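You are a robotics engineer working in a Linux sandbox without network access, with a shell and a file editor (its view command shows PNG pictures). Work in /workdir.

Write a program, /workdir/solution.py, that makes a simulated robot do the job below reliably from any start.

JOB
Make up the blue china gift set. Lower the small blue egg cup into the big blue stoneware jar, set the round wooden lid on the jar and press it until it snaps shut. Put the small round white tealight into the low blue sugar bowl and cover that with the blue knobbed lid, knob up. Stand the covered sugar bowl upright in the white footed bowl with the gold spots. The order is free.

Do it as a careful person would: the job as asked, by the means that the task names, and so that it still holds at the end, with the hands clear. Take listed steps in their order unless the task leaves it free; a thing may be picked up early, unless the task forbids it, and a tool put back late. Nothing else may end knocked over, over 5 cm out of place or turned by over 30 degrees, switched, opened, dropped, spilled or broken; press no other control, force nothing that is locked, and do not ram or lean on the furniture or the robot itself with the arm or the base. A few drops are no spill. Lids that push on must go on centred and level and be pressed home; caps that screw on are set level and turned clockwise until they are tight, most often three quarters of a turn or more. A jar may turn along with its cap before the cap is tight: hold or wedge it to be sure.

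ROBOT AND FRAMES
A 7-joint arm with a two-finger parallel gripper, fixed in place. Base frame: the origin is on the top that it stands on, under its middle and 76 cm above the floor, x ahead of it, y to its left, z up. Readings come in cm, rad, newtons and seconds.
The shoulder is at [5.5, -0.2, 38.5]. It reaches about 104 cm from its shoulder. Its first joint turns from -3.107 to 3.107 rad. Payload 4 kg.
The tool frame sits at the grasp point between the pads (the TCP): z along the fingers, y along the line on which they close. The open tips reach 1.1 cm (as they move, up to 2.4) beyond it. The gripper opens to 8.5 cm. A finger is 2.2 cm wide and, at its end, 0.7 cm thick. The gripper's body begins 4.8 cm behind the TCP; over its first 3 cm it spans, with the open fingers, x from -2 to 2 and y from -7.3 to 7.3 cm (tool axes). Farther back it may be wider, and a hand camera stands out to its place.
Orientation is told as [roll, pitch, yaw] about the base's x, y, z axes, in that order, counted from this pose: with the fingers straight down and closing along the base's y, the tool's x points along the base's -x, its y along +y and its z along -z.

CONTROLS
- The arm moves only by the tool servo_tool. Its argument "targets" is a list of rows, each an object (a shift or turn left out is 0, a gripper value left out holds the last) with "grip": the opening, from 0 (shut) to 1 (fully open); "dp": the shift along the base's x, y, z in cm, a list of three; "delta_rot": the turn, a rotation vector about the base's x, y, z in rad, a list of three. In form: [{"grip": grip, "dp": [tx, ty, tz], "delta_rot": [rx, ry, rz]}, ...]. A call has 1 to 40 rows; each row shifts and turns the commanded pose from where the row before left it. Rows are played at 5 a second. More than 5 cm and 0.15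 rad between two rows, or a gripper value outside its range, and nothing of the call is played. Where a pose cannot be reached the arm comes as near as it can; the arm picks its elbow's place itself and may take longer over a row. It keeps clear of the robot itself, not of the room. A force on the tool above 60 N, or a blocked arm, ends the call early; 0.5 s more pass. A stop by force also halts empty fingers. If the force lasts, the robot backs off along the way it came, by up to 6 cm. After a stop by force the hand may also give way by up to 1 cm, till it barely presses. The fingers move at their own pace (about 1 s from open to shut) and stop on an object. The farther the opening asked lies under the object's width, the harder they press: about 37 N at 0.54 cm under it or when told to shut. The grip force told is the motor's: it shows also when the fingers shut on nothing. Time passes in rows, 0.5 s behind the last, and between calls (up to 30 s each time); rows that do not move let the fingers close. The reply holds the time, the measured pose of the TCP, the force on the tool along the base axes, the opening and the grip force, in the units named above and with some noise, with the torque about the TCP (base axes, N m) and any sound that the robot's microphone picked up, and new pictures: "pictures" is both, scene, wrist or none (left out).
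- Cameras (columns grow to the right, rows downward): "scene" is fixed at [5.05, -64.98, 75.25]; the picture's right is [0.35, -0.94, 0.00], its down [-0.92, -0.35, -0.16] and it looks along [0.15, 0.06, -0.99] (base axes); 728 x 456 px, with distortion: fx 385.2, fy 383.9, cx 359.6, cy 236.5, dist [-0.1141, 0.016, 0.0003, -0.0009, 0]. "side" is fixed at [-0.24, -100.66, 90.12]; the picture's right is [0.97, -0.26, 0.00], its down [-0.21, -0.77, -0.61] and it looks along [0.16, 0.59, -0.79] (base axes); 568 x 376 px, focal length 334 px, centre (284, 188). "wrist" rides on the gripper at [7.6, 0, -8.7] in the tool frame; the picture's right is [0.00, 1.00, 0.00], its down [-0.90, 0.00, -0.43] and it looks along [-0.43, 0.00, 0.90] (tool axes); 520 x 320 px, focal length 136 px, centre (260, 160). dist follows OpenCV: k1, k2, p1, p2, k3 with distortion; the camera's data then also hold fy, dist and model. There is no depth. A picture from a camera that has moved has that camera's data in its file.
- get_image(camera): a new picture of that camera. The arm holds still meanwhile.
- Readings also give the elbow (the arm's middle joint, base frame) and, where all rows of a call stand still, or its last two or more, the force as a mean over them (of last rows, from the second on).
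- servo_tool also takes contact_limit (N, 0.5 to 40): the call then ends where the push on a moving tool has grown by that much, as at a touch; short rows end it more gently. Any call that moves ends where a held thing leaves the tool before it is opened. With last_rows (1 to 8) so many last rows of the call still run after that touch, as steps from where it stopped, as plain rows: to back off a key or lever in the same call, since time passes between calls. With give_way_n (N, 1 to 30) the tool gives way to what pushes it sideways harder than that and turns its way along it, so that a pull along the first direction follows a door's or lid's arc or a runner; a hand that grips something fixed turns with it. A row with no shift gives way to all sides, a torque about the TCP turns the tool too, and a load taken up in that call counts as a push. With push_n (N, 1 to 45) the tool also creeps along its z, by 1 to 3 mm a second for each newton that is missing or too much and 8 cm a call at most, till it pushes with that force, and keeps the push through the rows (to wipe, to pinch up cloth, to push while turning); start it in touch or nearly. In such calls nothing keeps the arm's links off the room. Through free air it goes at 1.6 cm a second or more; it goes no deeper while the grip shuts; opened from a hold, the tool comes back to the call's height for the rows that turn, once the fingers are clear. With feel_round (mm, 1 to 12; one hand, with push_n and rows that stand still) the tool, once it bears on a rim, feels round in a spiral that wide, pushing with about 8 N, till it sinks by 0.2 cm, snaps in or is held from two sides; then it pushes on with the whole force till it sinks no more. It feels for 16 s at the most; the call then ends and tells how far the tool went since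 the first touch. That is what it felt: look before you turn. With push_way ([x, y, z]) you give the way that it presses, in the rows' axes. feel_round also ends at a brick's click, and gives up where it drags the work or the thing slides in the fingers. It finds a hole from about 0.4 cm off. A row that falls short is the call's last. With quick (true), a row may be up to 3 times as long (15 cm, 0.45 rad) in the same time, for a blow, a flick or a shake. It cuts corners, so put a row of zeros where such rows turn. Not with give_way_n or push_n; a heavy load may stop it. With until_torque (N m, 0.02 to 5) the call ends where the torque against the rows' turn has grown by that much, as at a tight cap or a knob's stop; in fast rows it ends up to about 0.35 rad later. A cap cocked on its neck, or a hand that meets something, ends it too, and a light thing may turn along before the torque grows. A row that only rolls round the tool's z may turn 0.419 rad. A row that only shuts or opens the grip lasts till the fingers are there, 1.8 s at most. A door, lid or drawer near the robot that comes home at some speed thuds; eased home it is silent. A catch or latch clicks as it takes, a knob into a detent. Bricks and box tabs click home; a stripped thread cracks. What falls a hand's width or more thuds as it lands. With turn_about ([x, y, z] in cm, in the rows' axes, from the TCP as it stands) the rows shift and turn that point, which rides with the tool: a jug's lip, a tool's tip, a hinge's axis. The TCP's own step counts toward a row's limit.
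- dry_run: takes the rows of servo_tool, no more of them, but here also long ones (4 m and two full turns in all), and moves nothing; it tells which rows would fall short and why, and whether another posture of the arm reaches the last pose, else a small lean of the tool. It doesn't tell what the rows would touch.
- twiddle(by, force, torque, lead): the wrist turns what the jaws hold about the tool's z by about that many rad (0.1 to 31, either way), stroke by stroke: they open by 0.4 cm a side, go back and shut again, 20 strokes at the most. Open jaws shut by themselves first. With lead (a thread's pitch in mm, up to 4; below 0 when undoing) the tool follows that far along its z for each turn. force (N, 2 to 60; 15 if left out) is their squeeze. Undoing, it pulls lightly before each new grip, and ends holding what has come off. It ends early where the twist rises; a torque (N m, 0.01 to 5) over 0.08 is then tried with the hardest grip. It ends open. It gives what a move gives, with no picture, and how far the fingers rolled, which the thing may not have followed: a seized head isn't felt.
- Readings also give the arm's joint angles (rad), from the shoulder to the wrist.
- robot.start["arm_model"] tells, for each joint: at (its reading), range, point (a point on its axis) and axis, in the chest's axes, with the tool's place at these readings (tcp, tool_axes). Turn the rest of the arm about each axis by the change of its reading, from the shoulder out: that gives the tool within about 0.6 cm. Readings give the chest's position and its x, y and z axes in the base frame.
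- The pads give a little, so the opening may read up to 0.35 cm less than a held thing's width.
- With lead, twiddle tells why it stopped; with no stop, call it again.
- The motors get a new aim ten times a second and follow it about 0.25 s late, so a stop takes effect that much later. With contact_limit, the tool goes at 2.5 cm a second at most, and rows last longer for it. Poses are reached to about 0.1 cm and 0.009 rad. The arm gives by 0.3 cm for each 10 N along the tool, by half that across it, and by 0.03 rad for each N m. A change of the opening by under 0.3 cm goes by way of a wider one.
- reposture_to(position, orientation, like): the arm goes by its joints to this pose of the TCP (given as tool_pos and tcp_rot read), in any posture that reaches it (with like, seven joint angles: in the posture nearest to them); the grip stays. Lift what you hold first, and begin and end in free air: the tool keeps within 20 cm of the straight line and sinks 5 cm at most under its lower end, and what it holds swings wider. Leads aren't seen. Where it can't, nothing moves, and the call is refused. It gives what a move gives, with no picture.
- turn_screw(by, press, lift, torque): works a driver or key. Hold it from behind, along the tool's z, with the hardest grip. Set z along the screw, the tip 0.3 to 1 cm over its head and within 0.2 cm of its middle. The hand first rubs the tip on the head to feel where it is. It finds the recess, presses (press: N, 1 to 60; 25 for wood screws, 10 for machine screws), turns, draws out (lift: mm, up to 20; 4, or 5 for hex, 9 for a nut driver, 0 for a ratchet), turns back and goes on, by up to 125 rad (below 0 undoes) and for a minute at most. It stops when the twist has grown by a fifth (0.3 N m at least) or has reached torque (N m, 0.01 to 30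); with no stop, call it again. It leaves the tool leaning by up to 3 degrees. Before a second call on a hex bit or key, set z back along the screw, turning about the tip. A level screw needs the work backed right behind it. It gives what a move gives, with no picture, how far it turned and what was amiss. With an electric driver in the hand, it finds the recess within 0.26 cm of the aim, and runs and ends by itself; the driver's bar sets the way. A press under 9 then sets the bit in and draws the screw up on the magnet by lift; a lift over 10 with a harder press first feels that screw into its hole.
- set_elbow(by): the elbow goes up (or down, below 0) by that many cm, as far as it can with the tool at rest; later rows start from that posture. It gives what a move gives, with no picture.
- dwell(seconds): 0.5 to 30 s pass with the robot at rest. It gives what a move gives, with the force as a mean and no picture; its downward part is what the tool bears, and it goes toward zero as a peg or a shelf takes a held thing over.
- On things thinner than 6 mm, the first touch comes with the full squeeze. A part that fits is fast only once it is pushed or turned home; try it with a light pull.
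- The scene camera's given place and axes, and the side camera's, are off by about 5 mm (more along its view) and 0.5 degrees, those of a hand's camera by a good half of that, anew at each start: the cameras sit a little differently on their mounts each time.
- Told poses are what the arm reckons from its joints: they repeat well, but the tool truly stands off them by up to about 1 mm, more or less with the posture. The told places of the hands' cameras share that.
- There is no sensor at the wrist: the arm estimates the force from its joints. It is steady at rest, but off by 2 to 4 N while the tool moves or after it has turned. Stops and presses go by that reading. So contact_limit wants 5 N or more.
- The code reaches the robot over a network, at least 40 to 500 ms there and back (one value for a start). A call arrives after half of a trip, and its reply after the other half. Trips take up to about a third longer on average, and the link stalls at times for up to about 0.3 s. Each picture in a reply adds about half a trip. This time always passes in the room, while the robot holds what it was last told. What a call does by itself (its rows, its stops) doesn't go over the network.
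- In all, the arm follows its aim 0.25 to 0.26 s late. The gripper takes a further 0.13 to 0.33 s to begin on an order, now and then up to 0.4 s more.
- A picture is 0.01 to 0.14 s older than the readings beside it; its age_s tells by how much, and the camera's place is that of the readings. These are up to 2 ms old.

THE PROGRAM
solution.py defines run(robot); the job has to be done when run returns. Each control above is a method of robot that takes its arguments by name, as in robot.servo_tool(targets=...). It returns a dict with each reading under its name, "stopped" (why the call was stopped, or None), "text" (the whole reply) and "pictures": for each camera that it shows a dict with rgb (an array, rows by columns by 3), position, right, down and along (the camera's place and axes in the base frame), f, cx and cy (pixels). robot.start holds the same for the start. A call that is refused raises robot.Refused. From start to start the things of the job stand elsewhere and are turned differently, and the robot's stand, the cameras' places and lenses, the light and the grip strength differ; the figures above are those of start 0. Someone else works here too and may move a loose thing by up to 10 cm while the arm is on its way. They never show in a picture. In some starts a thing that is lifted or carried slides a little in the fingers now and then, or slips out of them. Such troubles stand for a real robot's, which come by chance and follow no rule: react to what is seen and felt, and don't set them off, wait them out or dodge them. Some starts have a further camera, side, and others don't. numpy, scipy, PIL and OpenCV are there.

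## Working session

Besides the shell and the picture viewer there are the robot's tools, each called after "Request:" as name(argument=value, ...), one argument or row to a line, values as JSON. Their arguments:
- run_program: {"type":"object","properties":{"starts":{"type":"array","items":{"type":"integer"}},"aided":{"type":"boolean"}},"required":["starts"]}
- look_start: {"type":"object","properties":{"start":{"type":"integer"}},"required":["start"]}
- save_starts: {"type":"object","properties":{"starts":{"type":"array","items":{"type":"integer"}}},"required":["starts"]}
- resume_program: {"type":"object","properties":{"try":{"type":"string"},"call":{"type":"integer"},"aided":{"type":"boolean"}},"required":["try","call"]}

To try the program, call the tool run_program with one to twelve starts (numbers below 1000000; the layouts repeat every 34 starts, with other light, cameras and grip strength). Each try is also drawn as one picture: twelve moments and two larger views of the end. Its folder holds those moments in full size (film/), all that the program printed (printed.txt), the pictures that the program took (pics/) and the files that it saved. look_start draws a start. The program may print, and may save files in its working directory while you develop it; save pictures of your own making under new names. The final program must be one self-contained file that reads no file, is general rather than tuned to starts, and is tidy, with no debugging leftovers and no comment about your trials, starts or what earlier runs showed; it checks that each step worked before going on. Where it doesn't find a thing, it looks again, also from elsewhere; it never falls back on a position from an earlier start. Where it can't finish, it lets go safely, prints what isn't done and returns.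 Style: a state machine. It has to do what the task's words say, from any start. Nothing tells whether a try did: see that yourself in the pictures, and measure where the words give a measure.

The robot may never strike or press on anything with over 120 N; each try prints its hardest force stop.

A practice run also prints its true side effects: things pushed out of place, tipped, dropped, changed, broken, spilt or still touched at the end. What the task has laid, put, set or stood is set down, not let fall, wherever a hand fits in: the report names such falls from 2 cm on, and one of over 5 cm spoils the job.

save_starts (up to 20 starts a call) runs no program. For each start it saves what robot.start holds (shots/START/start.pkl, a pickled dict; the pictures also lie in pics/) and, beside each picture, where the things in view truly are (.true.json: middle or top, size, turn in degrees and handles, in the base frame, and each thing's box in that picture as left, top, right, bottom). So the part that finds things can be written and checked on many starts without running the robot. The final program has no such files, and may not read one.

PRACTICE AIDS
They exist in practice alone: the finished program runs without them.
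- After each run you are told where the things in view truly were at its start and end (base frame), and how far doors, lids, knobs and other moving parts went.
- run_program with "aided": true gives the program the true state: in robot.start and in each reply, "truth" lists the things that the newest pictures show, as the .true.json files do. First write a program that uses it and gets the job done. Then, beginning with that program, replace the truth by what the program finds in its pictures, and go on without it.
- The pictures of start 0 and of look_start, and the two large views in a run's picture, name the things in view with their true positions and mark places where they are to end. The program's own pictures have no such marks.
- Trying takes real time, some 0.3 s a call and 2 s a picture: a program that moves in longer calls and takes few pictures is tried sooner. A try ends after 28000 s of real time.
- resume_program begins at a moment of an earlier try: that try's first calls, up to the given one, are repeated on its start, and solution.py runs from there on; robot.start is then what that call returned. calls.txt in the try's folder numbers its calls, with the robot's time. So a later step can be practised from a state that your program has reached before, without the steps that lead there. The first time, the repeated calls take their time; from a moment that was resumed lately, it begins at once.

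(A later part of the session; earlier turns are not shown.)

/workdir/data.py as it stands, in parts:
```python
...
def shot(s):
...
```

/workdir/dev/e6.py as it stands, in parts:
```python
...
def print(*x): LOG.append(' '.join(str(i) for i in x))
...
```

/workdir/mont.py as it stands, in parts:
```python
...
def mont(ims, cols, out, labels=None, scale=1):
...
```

View /workdir/v/a.png

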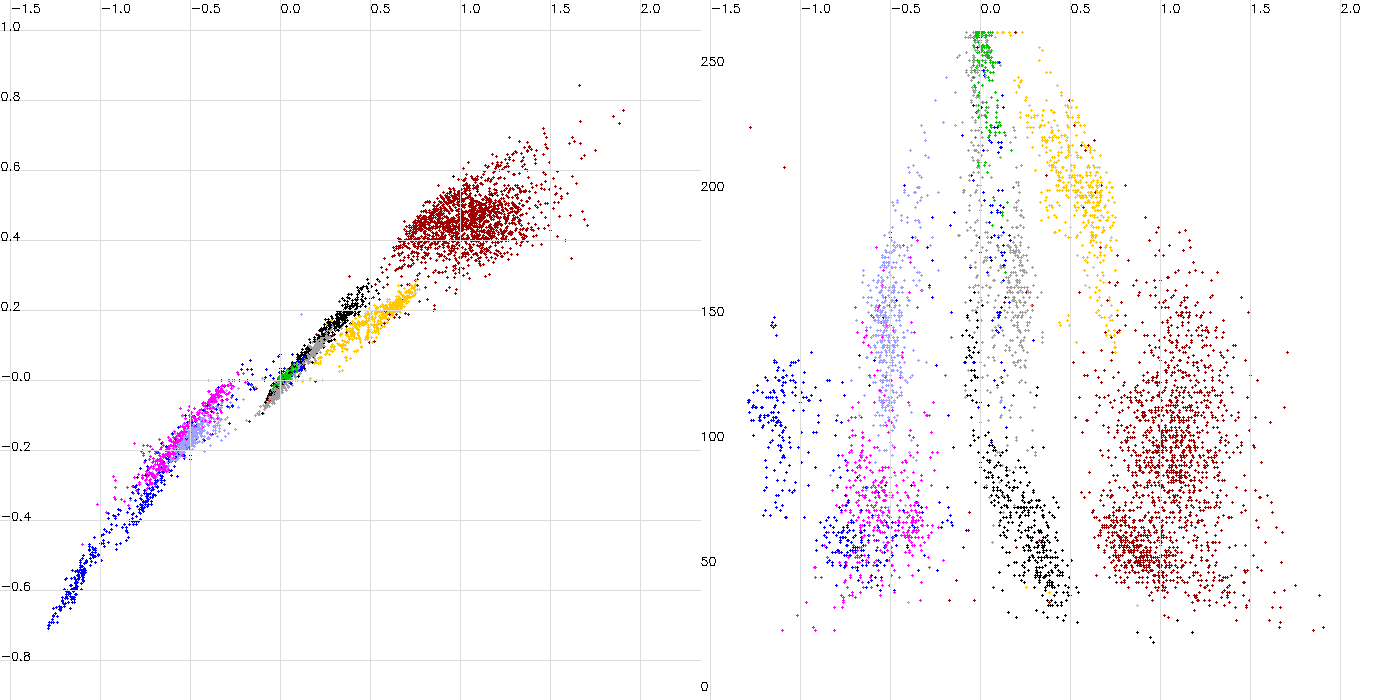

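```bash
cd /workdir && ls && cat dev/base.py dev/kin.py && cat data.py cam.py mont.py show.py
```

```text
cam.py
data.py
dev
lg.sh
mont.py
p.py
pics
runs
shots
show.py
sm.py
solution.py
start0
v
import math, pickle
import numpy as np, cv2
from scipy.spatial.transform import Rotation as Rot
DOWN = np.diag([-1.0, 1.0, -1.0])
def rot_of(rpy): return Rot.from_euler('xyz', rpy).as_matrix() @ DOWN
def rpy_of(R): return Rot.from_matrix(R @ DOWN.T).as_euler('xyz')
def unit(v):
    v=np.asarray(v,float); return v/np.linalg.norm(v)
def frame(z, x):
    z=unit(z); x=np.asarray(x,float); x=unit(x-z*(x@z)); return np.column_stack([x,np.cross(z,x),z])
def dirv(a): return np.array([math.cos(a),math.sin(a),0.0])
class Arm:
    def __init__(s, robot):
        s.r=robot; s.log=[]; s.take(robot.start); s.sync()
    def take(s, rep):
        s.last=rep; s.p=np.array(rep['tool_pos'],float); s.R=rot_of(rep['tcp_rot']); return rep
    def sync(s): s.cp=s.p.copy(); s.cR=s.R.copy()
    def rows(s, p, R, step=4.0, turn=0.14, p0=None, R0=None):
        p0=s.cp if p0 is None else p0; R0=s.cR if R0 is None else R0
        dp=np.asarray(p,float)-p0; rv=Rot.from_matrix(R@R0.T).as_rotvec()
        n=max(1,math.ceil(np.linalg.norm(dp)/step),math.ceil(np.linalg.norm(rv)/turn))
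        return [{'dp':(dp/n).tolist(),'delta_rot':(rv/n).tolist()} for _ in range(n)]
    def move(s, p=None, R=None, grip=None, step=4.0, turn=0.14, still=0, say=False, **kw):
        p=s.cp if p is None else np.asarray(p,float); R=s.cR if R is None else R
        rows=s.rows(p,R,step,turn)+[{} for _ in range(still)]
        if grip is not None: rows[0]['grip']=grip
        for i in range(0,len(rows),40):
            rep=s.take(s.r.servo_tool(targets=rows[i:i+40],**kw))
            if rep['stopped']: break
        s.cp=p.copy(); s.cR=R.copy()
        err=s.p-p; er=Rot.from_matrix(s.R@R.T).magnitude()
        if say or rep['stopped'] or np.linalg.norm(err)>0.3: s.show('move err %s %.3f'%(err.round(2),er))
        if rep['stopped'] or np.linalg.norm(err)>1: s.sync()
        return rep
    def show(s,tag=''):
        r=s.last
        extra={k:v for k,v in r.items() if k not in ('text','pictures','truth','time_s','tool_pos','tcp_rot','ft_force','wrist_torque','finger_gap','grip_force','joint angles','elbow','chest position','chest axes','stopped','arm_model',"joints allow a turn about the tool's z of")}
        print(tag,'p',r['tool_pos'],'F',r['ft_force'],'T',r['wrist_torque'],'gap',r['finger_gap'],r['grip_force'],'stop',(r['stopped'] or '')[:60],{k:v for k,v in extra.items() if not k.startswith('stopped')} or '')
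    def grip(s,g,n=1):
        return s.take(s.r.servo_tool(targets=[{'grip':g}]+[{} for _ in range(n-1)]))
    def pic(s,cam='wrist',tag=''):
        rep=s.r.get_image(camera=cam); s.log.append((tag,cam,rep['pictures'][cam],s.p.copy(),s.R.copy(),rep.get('truth'),s.last['finger_gap']))
        s.note(rep); return rep
    T={}
    def note(s,rep):
        t=rep.get('truth')
        if t:
            for th in (t['things'] if isinstance(t,dict) else t): s.T[th['name']]=th
    def save(s): pickle.dump(s.log,open('log.pkl','wb'))
UP=np.array([0,0,1.0])
def tip_of(gap): return math.sqrt(5.75**2-(gap/2-0.565)**2)-3.3
def tr(a,n,tag=''):
    a.note(a.r.dry_run(targets=[{'dp':[0,0,0.1]}])); t=a.T[n]
    print('   ',tag,n,t['centre'],'tilt',t['tilt'],t['foot_top_z']); return np.array(t['centre'])
def rel(a,n,tag=''):
    a.note(a.r.dry_run(targets=[{'dp':[0,0,0.1]}])); t=a.T[n]
    d=a.R.T@(np.array(t['centre'])-a.p); d[2]-=tip_of(a.last['finger_gap'])
    print('   ',tag,n,t['centre'],'tilt',t['tilt'],'in tool from tip',d.round(2),'gap',a.last['finger_gap'],a.last['grip_force'],'F',a.last['ft_force'],'t',a.last['time_s']); return np.array(t['centre'])
def side(c,u,th,Qu,Qz,gap):
    th=math.radians(th); t=u*math.cos(th)-UP*math.sin(th); n=u*math.sin(th)+UP*math.cos(th)
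    return c+u*Qu+UP*Qz-tip_of(gap)*t+gap/2*n, frame(t,np.cross(UP,u))
def spin(axis, angle):
    return cv2.Rodrigues(np.asarray(axis, float) * angle)[0]
def rotvec(R):
    return Rot.from_matrix(R).as_rotvec()
class Kinematics:
    def __init__(self, start):
        m = start['arm_model']
        chest, axes = np.array(start['chest position']), np.array(start['chest axes'])
        self.at, self.range = np.array(m['at']), np.array(m['range'])
        self.points = np.array(m['point']) @ axes + chest
        self.axes = np.array(m['axis']) @ axes
        self.tcp = np.array(m['tcp']) @ axes + chest
        self.tool = Rot.from_matrix((np.array(m['tool_axes']) @ axes).T).as_matrix()
        self.shoulder = np.append(self.points[0, :2], self.points[1, 2])
    def forward(self, q):
        R, t = np.eye(3), np.zeros(3)
        points, axes = np.empty((7, 3)), np.empty((7, 3))
        for i in range(7):
            points[i], axes[i] = R @ self.points[i] + t, R @ self.axes[i]
            R = R @ spin(self.axes[i], q[i] - self.at[i])
            t = points[i] - R @ self.points[i]
        return R @ self.tcp + t, R @ self.tool, points, axes
    def solve(self, p, R, q, rounds=60, ease=0.15):
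        q = np.array(q, float)
        mid, half = self.range.mean(1), np.ptp(self.range, axis=1) / 2
        for i in range(rounds):
            now, turn, points, axes = self.forward(q)
            miss = np.append((p - now) / 30, rotvec(R @ turn.T))
            J = np.vstack([np.cross(axes, now - points).T / 30, axes.T])
            inv = J.T @ np.linalg.inv(J @ J.T + 1e-3 * np.eye(6))
            wish = -((q - mid) / half) ** 7 * 2
            wish[2] -= 0.3 * q[2]
            step = inv @ miss + (np.eye(7) - inv @ J) @ wish * (ease if i < rounds - 6 else 0)
            q = np.clip(q + step / max(1, np.abs(step).max() / 0.4), *self.range.T)
        return q, np.linalg.norm(miss)
    def margin(self, q):
        return np.minimum(q - self.range[:, 0], self.range[:, 1] - q).min()
import pickle, json, glob, numpy as np
N=['blue egg cup','stoneware jar','lid','tealight','sugar bowl','sugar bowl lid','footed bowl']
def shot(s):
    d=pickle.load(open(f'shots/{s}/start.pkl','rb')); T={}
    for c in d['pictures']:
        for th in json.load(open(f'shots/{s}/pics/000_{c}.true.json'))['things']:
            if th['name'] in N: T[th['name']]=np.array([*th['centre'][:2],0])
    f=T['footed bowl']; a=round((np.arctan2(f[1],f[0]))/(np.pi/4))*np.pi/4
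    Z=np.array([[np.cos(a),-np.sin(a),0],[np.sin(a),np.cos(a),0],[0,0,1]])
    T.setdefault('lid',Z@[35,20,0])
    return d,T,Z
import numpy as np, cv2
def project(pic, P):
    d=np.asarray(P,float)-pic['position']
    z=d@pic['along']; x=d@pic['right']/z; y=d@pic['down']/z
    if 'dist' in pic:
        k1,k2,p1,p2,k3=pic['dist']; r2=x*x+y*y; g=1+k1*r2+k2*r2**2+k3*r2**3
        x,y=x*g+2*p1*x*y+p2*(r2+2*x*x), y*g+p1*(r2+2*y*y)+2*p2*x*y
    return np.stack([pic['cx']+pic['f']*x, pic['cy']+pic.get('fy',pic['f'])*y],-1)
def plane(pic, o, ex, ey, xs, ys, off=-0.5):
    P=np.asarray(o,float)+xs[None,:,None]*np.asarray(ex,float)+ys[:,None,None]*np.asarray(ey,float)
    uv=(project(pic,P)+off).astype(np.float32)
    return cv2.remap(np.ascontiguousarray(pic['rgb'][:,:,::-1]),uv[...,0],uv[...,1],cv2.INTER_CUBIC)
def virtual(pic, c, half, n=500):
    c=np.asarray(c,float); a=c-pic['position']; D=np.linalg.norm(a); a/=D
    r=np.cross(a,[0,0,1.]) if abs(a[2])<0.97 else pic['right']-a*(a@pic['right']); r/=np.linalg.norm(r); d=np.cross(a,r)
    s=(np.arange(n)+0.5-n/2)*2*half/n
    im=plane(pic,c,r,d,s,s)
    return im, dict(position=pic['position'],along=a,right=r,down=d,f=n/2/half*D,cx=n/2,cy=n/2)
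def circle(im,pic,c,r,z,col=(0,255,0),n=90):
    t=np.linspace(0,2*np.pi,n,endpoint=False)
    uv=project(pic,np.stack([c[0]+r*np.cos(t),c[1]+r*np.sin(t),z+0*t],-1))-0.5
    for u,v in uv: cv2.circle(im,(int(round(u)),int(round(v))),0 if im.shape[0]<300 else 1,col,-1)
import cv2, numpy as np, sys
def mont(ims, cols, out, labels=None, scale=1):
    h=max(i.shape[0] for i in ims); w=max(i.shape[1] for i in ims)
    rows=(len(ims)+cols-1)//cols
    M=np.zeros((rows*h,cols*w,3),np.uint8)
    for k,i in enumerate(ims):
        r,c=divmod(k,cols); M[r*h:r*h+i.shape[0],c*w:c*w+i.shape[1]]=i
        if labels is not None: cv2.putText(M,str(labels[k]),(c*w+3,r*h+14),0,0.5,(0,255,255),1)
    if scale!=1: M=cv2.resize(M,None,fx=scale,fy=scale,interpolation=cv2.INTER_AREA if scale<1 else cv2.INTER_CUBIC)
    cv2.imwrite(out,M)
import sys,pickle,glob
from mont import *
d=sys.argv[1] if len(sys.argv)>1 and sys.argv[1]!='-' else sorted(glob.glob('runs/*'))[-1]
L=pickle.load(open(d+'/log.pkl','rb'))
idx=[int(i) for i in sys.argv[2:]] or range(len(L))
mont([cv2.resize(L[i][2]['rgb'][:,:,::-1],(520,330)) for i in idx],3,'v/a.png',[f'{i} {L[i][0]}' for i in idx])
```

```bash
cd /workdir && cat dev/e4.py dev/e5.py dev/e6.py; ls runs
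```

```text
def side(c,u,th,Qu,Qz,gap):
    th=math.radians(th); t=u*math.cos(th)-UP*math.sin(th); n=u*math.sin(th)+UP*math.cos(th)
    return c+u*Qu+UP*Qz-tip_of(gap)*t+gap/2*n, frame(t,np.cross(UP,u))
def run(robot):
    a=Arm(robot); a.note(robot.start); k=Kinematics(robot.start)
    try:
        c=np.array(a.T['lid']['centre'])*[1,1,0]; j=np.array(a.T['stoneware jar']['centre'])*[1,1,0]
        n=dirv(0)
        R=frame(-UP,-n)
        a.move(c-n*1+UP*8,R,grip=0.5)
        a.move(c-n*1+UP*4,step=0.2,contact_limit=5,say=True)
        a.move(a.cp-UP*0.15,still=3,say=True)
        a.move(a.cp+n*7.8,step=0.7,say=True); c=rel(a,'lid','dragged')*[1,1,0]
        a.move(a.cp+UP*20)
        u=dirv(math.radians(-160)); g=5.0; D=1.8
        p,R=side(c,u,20,-8,-1,g)
        w=p-31*R[:,2]-k.shoulder
        q,e=k.solve(p+UP*20,R,[math.atan2(w[1],w[0]),1.2,0,1.2,1.2,1.5,-1.4],100); print(q.round(2))
        a.take(robot.reposture_to(position=(p+UP*20).tolist(),orientation=rpy_of(R).tolist(),like=q.tolist())); a.sync(); a.show('repost'); print(a.last['joint angles'])
        a.move(p,R,grip=g/8.5); print(a.last['joint angles']); a.pic()
        a.move(*side(c,u,20,-5.1+D*0.94,-1,g),step=0.7); rel(a,'lid','in')
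        for ph,th in [(0,20),(8,18),(15,15)]:
            f=math.radians(ph); t=math.radians(th)
            Q=(5.1-10.2*math.cos(f)+D*math.cos(t),10.2*math.sin(f)-D*math.sin(t))
            a.move(*side(c,u,th,*Q,g),step=0.5); rel(a,'lid',str(ph))
        a.move(*side(c,u,15,*Q,2.7),grip=0,step=0.3,still=3); rel(a,'lid','shut'); a.pic()
        a.move(*side(c,u,10,-3,8,2.7),step=1); rel(a,'lid','up')
        for st in [2,5]:
            p=a.cp.copy(); a.move(p+5*u,step=st); a.move(p,step=st); rel(a,'lid','shake %g'%st)
        u=dirv(math.radians(-150))
        a.move(*side(j,u,0,-20,14,2.7),step=2); rel(a,'lid','near');print(a.last['joint angles'])
        a.move(*side(j,u,0,-5.9,13,2.7),step=2); rel(a,'lid','over'); a.pic(); print(a.last['joint angles'])
        a.move(*side(j,u,0,-5.9,12.2,2.7),step=0.2); rel(a,'lid','down'); a.pic()
        a.grip(3.6/8.5); rel(a,'lid','open'); a.pic()
    finally: a.save()
def run(robot):
    a=Arm(robot); a.note(robot.start)
    try:
        j=np.array([4.2,-50,0]); c=rel(a,'lid')*[1,1,0]
        u=dirv(math.radians(-150))
        a.move(*side(c,u,0,-6,11.8,3.6),step=0.7); rel(a,'lid','back')
        a.move(*side(c,u,0,-6,12.95,2.3),grip=2.3/8.5,step=0.3); rel(a,'lid','raised')
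        a.move(*side(c,u,0,-5.2,12.95,2.3),step=0.3); rel(a,'lid','in'); a.pic()
        for d in [1.5,1.0,0.5,0.2,0,-0.2]:
            a.move(*side(j,u,0,-5.15-d,13.05,2.3),step=0.2); rel(a,'lid','push %g'%d)
        a.pic()
        a.move(*side(j,u,0,-8,13.05,2.3),step=0.2); rel(a,'lid','out'); a.pic(); rel(a,'stoneware jar')
        a.move(*side(j,u,0,-10,28,2.3))
        R=frame(-UP,[0,1,0])
        a.take(robot.reposture_to(position=(j+UP*28).tolist(),orientation=rpy_of(R).tolist(),like=[-1.6,0.5,0,1.5,0,1.1,-0.8])); a.sync()
        a.move(j+UP*17,R,grip=0.5); a.pic()
        a.move(j+UP*15,step=0.2,contact_limit=5,say=True)
        for i in range(8):
            r=a.move(a.cp-UP*0.2,still=2,say=True); rel(a,'lid')
            if r['ft_force'][2]>45: break
        a.move(j+UP*20); rel(a,'lid'); a.pic()
    finally: a.save()
import builtins
LOG=[]
def print(*x): LOG.append(' '.join(str(i) for i in x))
SH=np.array([6,0,38.5])
def hand(h,lean): return frame(-UP*math.cos(lean)+dirv(h)*math.sin(lean),dirv(h))
def az(p): return math.atan2(p[1],p[0]-6)
def reach(p,R): return np.linalg.norm(p-30.95*R[:,2]-SH)
NAMES=['blue egg cup','stoneware jar','lid','tealight','sugar bowl','sugar bowl lid','footed bowl']
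def spheres(g):
    t=tip_of(g); S=[]
    for s in(-1,1): S+=[(0,s*(g/2+.5),t-1,1.1),(0,s*(g/2+1.7),t-5,1.5),(0,s*(5+g/8),t-9,1.8)]
    return np.array(S+[(8,0,-10,2.4),(-4,0,-10,2.2),(0,0,-11,4),(0,0,-20,6),(0,0,-30,6)])
def run(robot):
    a=Arm(robot); a.note(robot.start); st={'h':math.pi,'l':0}
    g=az(a.p)+a.last['joint angles'][6]; st['h']=g+(math.pi-g+math.pi)%(2*math.pi)-math.pi
    seen={}
    def where(n,held=None):
        a.note(robot.dry_run(targets=[{'dp':[0,0,0.1]}]))
        for m in NAMES:
            if m in a.T:
                c=np.array(a.T[m]['centre'])
                if m in seen and m!=held and np.linalg.norm(c-seen[m])>0.25: print('  MOVED',m,seen[m],c,'tilt',a.T[m]['tilt'],'t',a.last['time_s'])
                seen[m]=c
        t=a.T[n]; return np.array([*t['centre'][:2],t['foot_top_z'][0]])
    def clear(p,R,g,skip):
        S=spheres(g); P=p+S[:,:3]@R.T; best=9
        obs=[(a.T[m]['centre'],a.T[m]['size'][0]/2,a.T[m]['foot_top_z'][1]) for m in NAMES if m in a.T and m not in skip]+[((-5.5,16.5),3,100)]+[((x,19),2,10.5) for x in range(-7,11,2)]
        for c,r,h in obs:
            d=np.hypot(np.maximum(0,np.linalg.norm(P[:,:2]-c[:2],axis=1)-r),np.maximum(0,P[:,2]-h))-S[:,3]; best=min(best,d.min())
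        return best
    def go(p,h=None,l=None,step=3.5,grip=None):
        h=st['h'] if h is None else h; l=st['l'] if l is None else l
        n=int(max(np.linalg.norm(p-a.cp)/step,(abs(h-st['h'])+abs(l-st['l']))/0.13))+1
        rows=[];R0=a.cR
        for i in range(1,n+1):
            R=hand(st['h']+(h-st['h'])*i/n,st['l']+(l-st['l'])*i/n)
            rows.append({'dp':((p-a.cp)/n).tolist(),'delta_rot':rotvec(R@R0.T).tolist()});R0=R
        if grip is not None: rows[0]['grip']=grip
        for i in range(0,n,40):
            r=a.take(robot.servo_tool(targets=rows[i:i+40]))
            if r['stopped']: break
        st['h'],st['l']=h,l; a.cp=p.copy(); a.cR=R
        if r['stopped'] or np.linalg.norm(a.p-p)>0.4:
            a.show('GO FAILED'); a.sync(); x=a.R[:,0]; hh=math.atan2(x[1],x[0]); g=az(a.p)+a.last['joint angles'][6]; st['h']=g+(hh-g+math.pi)%(2*math.pi)-math.pi; st['l']=math.asin(x[2])
            if not r['stopped']: raise RuntimeError('go')
            return False
        return True
    def transfer(n,dest,off,tipz,gopen,gshut,grel,floor,lift,doff=0):
        for _ in range(3):
            c=where(n); d=where(dest); best=None
            for lean in np.radians([0,8,14,20,28,36]):
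              for s in (1,-1):
                for r1 in np.radians(np.arange(-150,151,10)):
                    h1=az(c)+r1; R1=hand(h1,lean); o=UP*tipz+s*off*R1[:,1]-tip_of(gshut)*R1[:,2]
                    if not 25.5<reach(c+o,R1)<72.5: continue
                    cl=clear(c+o,R1,gopen,[n])
                    for r2 in np.radians(np.arange(-150,151,30)):
                        h2=az(d)+r2; R2=hand(h2,lean); o2=UP*tipz+s*(off-doff)*R2[:,1]-tip_of(gshut)*R2[:,2]
                        if not 25.5<reach(d+o2+UP*8,R2)<72.5: continue
                        cost=lean*5+abs(h2-h1)*0.5-3*min(cl,1.5)
                        if best is None or cost<best[0]: best=(cost,lean,h1,h2,o,o2,cl)
            _,lean,h1,h2,o,o2,cl=best
            print('==',n,'lean %.2f h %.2f %.2f clear %.1f'%(lean,h1-az(c),h2-az(d),cl))
            if np.linalg.norm((a.cp-c-o)[:2])>12 or abs(h1-st['h'])>0.5:
                go(np.array([*a.cp[:2],20])); m=(a.cp+c)/2; m=SH+dirv(az(m))*np.clip(np.linalg.norm((m-SH)[:2]),35,58); m[2]=20
                if reach(a.cp,a.cR)>65: go(m)
                go(m,h1,lean)
            go(np.array([*(c+o)[:2],18]),h1,lean,grip=gopen/8.5)
            go(c+o+UP*5); a.pic(tag='pre '+n)
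            if np.linalg.norm(where(n)-c)<0.3: break
        go(c+o,step=1.2)
        if np.linalg.norm(where(n)-c)>0.5: go(c+o+UP*8); return False
        a.grip(0); rel(a,n,'shut'); where(n,n)
        for z in (2,lift):
            ok=go(c+o+UP*z,step=1.5); rel(a,n,'lift')
            if not ok or a.last['finger_gap']<0.15: a.pic(tag='lost'); where(n,n); return False
        d=where(dest,n)
        for _ in range(2):
            ok=go(np.array([*d[:2],lift])+o2,h2,step=2.5); rel(a,n,'carried'); a.pic(tag='over '+n)
            if not ok or a.last['finger_gap']<0.15: where(n,n); return False
            d2=where(dest,n)
            if np.linalg.norm(d2-d)<0.15: break
            d=d2
        goal=d+o2+UP*floor
        a.move(a.cp+(goal-a.p)*[1,1,0]); a.cp[:2]=a.p[:2]
        a.move(goal-UP*0.2,step=0.4,contact_limit=5,say=True); print('   short of floor',(a.p-goal).round(2)); rel(a,n,'down'); where(n,n)
        a.grip(grel/8.5); rel(a,n,'open')
        if n=='tealight': a.grip(0.3); rel(a,n,'narrow')
        go(a.cp+UP*8,step=1); rel(a,n,'left'); where(n,n); a.pic(tag='after '+n)
        return True
    try:
        jobs=[('tealight','sugar bowl',0,0.35,5.2,3.8,4.25,0.75,8.5),('sugar bowl','footed bowl',3.6,4.7,2.8,0.7,2.2,3.0,8.5),('sugar bowl lid','sugar bowl',0,2.15,3.4,1.9,2.8,5.8,12),('blue egg cup','stoneware jar',2.1,4.5,2.0,0.6,1.3,0.4,14,2.0)]
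        if np.linalg.norm((where('sugar bowl')-SH)[:2])>71: jobs[:2]=[jobs[1],jobs[0][:-1]+(12,)]
        for j in jobs:
            for i in range(3):
                if transfer(*j): break
                if a.T[j[0]]['tilt']>20: break
    finally: a.save(); open('log.txt','w').write('\n'.join(LOG))
003_start0
004_start0
005_start0
006_start0
007_start0
008_start0
009_start0
010_start0
011_start1
011_start16
011_start2
011_start27
011_start28
011_start4
011_start7
011_start9
```

View /workdir/start0/pics/000_scene.png

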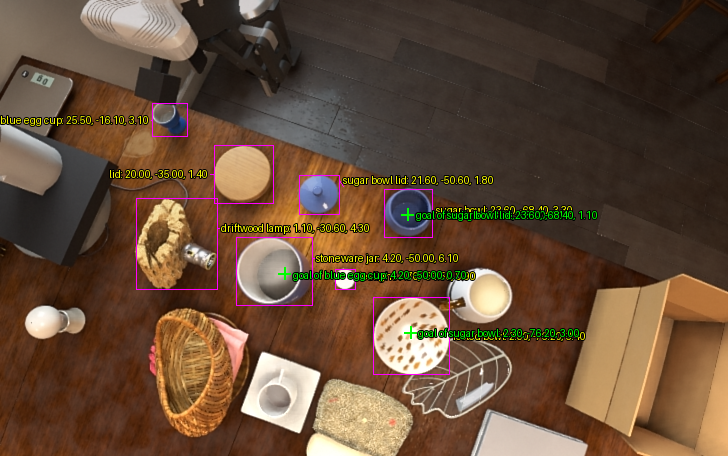

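```bash
cd /workdir && python show.py runs/011_start1 && ls runs/011_start1 && cat shots/0/pics/000_scene.true.json | head -60
```

```text
calls.txt
film
film.png
log.pkl
log.txt
pics
printed.txt
solution.py
{"time_s": 0.0, "things": [{"name": "blue egg cup", "centre": [25.5, -16.1, 3.1], "size": [5.0, 5.0, 6.2], "yaw": -85.0, "tilt": 0, "foot_top_z": [0.0, 6.2], "box": [152, 103, 187, 136]}, {"name": "stoneware jar", "centre": [4.2, -50.0, 6.1], "size": [11.1, 11.1, 12.2], "yaw": -62.0, "tilt": 0, "foot_top_z": [0.0, 12.2], "box": [236, 237, 312, 305]}, {"name": "tealight", "centre": [7.7, -61.5, 0.9], "size": [3.8, 3.8, 1.7], "yaw": -102.0, "tilt": 0, "foot_top_z": [0.0, 1.7], "box": [335, 269, 355, 289]}, {"name": "sugar bowl", "centre": [23.6, -68.4, 3.3], "size": [8.9, 8.9, 6.5], "yaw": -66.0, "tilt": 0, "foot_top_z": [0.0, 6.5], "box": [384, 189, 432, 237]}, {"name": "sugar bowl lid", "centre": [21.6, -50.6, 1.8], "size": [7.8, 7.8, 3.6], "yaw": 166.0, "tilt": 0, "foot_top_z": [0.0, 3.6], "handles": [[21.6, -50.6, 3.2]], "box": [299, 175, 339, 214]}, {"name": "footed bowl", "centre": [2.3, -76.2, 3.4], "size": [13.2, 13.2, 6.9], "yaw": 90.0, "tilt": 0, "foot_top_z": [0.0, 6.9], "box": [373, 297, 449, 374]}, {"name": "lid", "centre": [20.0, -35.0, 1.4], "size": [11.5, 11.5, 2.7], "yaw": 90.0, "tilt": 0, "foot_top_z": [0.0, 2.7], "box": [214, 145, 273, 203]}, {"name": "driftwood lamp", "centre": [1.1, -30.6, 4.3], "size": [17.1, 8.6, 12.9], "yaw": -2.0, "tilt": 90, "foot_top_z": [0.0, 8.6], "box": [136, 198, 217, 289]}]}
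```

View /workdir/v/a.png

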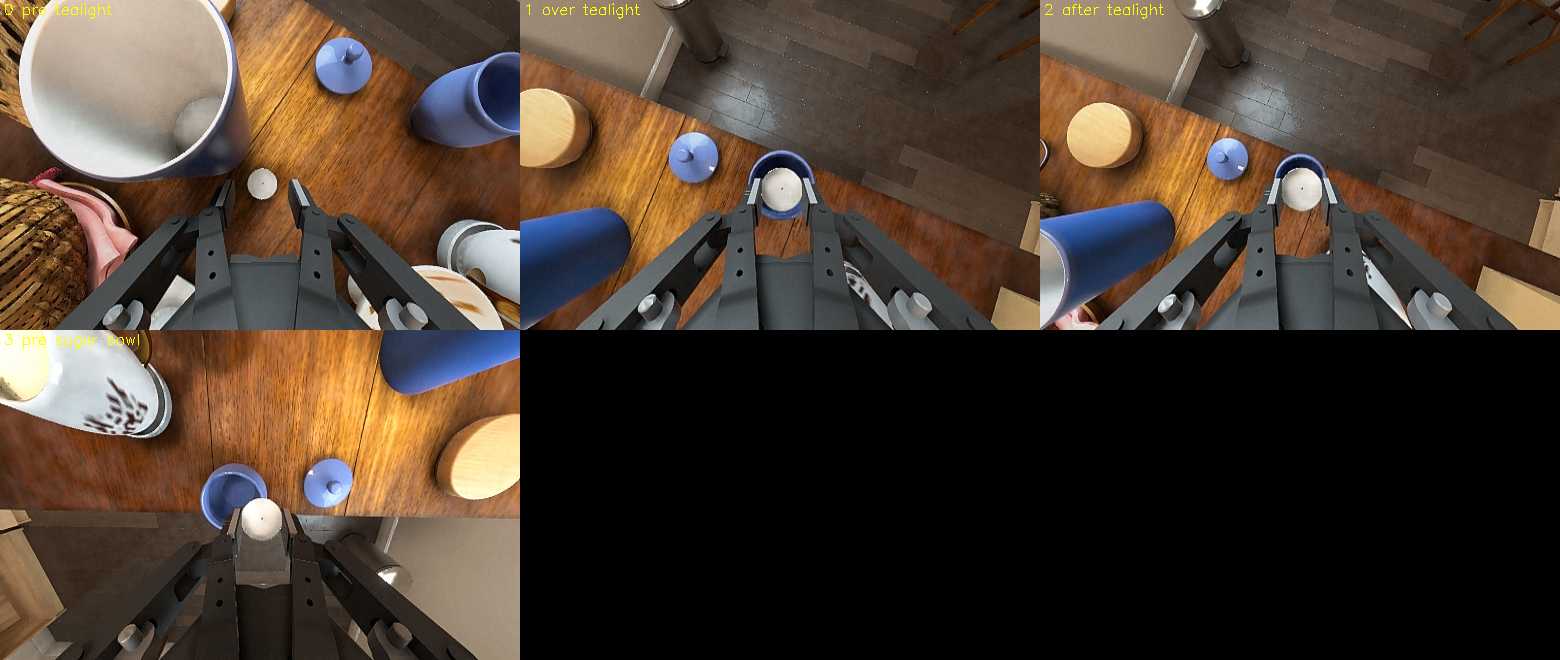

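```bash
cd /workdir && cat > p.py <<'E'
from data import *; from mont import *
ims=[];L=[]
for s in [3,5,8,11,14,19,22,27,30,33,36,38]:
    d,T,Z=shot(s); p=d['pictures']['scene']; ims.append(cv2.resize(p['rgb'][:,:,::-1],(520,330),interpolation=cv2.INTER_AREA)); L.append(s)
    print(s,p['rgb'].shape,round(p['f']),(Z.T@p['position']).round(),(Z.T@p['along']).round(2),d['pictures']['wrist']['rgb'].shape,round(d['pictures']['wrist']['f']),'dist' in d['pictures']['wrist'],(Z.T@d['tool_pos']).round())
mont(ims,3,'v/a.png',L)
print({k:(v if k!='rgb' else 0) for k,v in d['pictures']['wrist'].items()})
E
python p.py
```

```text
3 (456, 728, 3) 377 [ 22. -50.  75.] [ 0.64  0.62 -0.46] (320, 520, 3) 136 False [34. 38. 36.]
5 (456, 728, 3) 398 [40. 65. 59.] [ 0.08 -0.8  -0.59] (320, 520, 3) 136 False [32. 33. 43.]
8 (456, 728, 3) 379 [40. 65. 59.] [ 0.23 -0.76 -0.61] (320, 520, 3) 136 False [50. 20. 43.]
11 (456, 728, 3) 319 [50. 22. 75.] [-0.13 -0.24 -0.96] (320, 520, 3) 136 False [ 41. -20.  36.]
14 (456, 728, 3) 355 [ 61. -30.  75.] [-0.37  0.38 -0.85] (320, 520, 3) 136 False [37. 37. 39.]
19 (456, 728, 3) 445 [40. 50. 59.] [ 0.14 -0.62 -0.77] (320, 520, 3) 136 False [37. 27. 36.]
22 (456, 728, 3) 429 [22. 50. 75.] [ 0.1  -0.58 -0.81] (320, 520, 3) 136 False [51. 18. 43.]
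27 (456, 728, 3) 332 [50. 40. 59.] [ 0.1  -0.71 -0.7 ] (320, 520, 3) 136 False [42. 19. 43.]
30 (456, 728, 3) 407 [ 51. -20.  59.] [ 0.13  0.71 -0.69] (320, 520, 3) 136 False [35. 42. 35.]
33 (456, 728, 3) 433 [64. -7. 75.] [-0.23 -0.   -0.97] (320, 520, 3) 136 False [ 40. -21.  34.]
36 (456, 728, 3) 435 [ 74. -18.  59.] [-0.35  0.44 -0.83] (320, 520, 3) 136 False [ 48. -12.  35.]
38 (456, 728, 3) 434 [40. 50. 75.] [-0.19 -0.6  -0.78] (320, 520, 3) 136 False [ 53. -11.  36.]
{'position': array([ 45.63, -10.72,  44.44]), 'right': array([3.0e-04, 1.0e+00, 1.1e-03]), 'down': array([ 9.022e-01, -7.000e-04,  4.312e-01]), 'along': array([ 4.312e-01,  8.000e-04, -9.022e-01]), 'f': 135.5, 'cx': 260.0, 'cy': 160.0, 'age_s': 0.1, 'rgb': 0}
```

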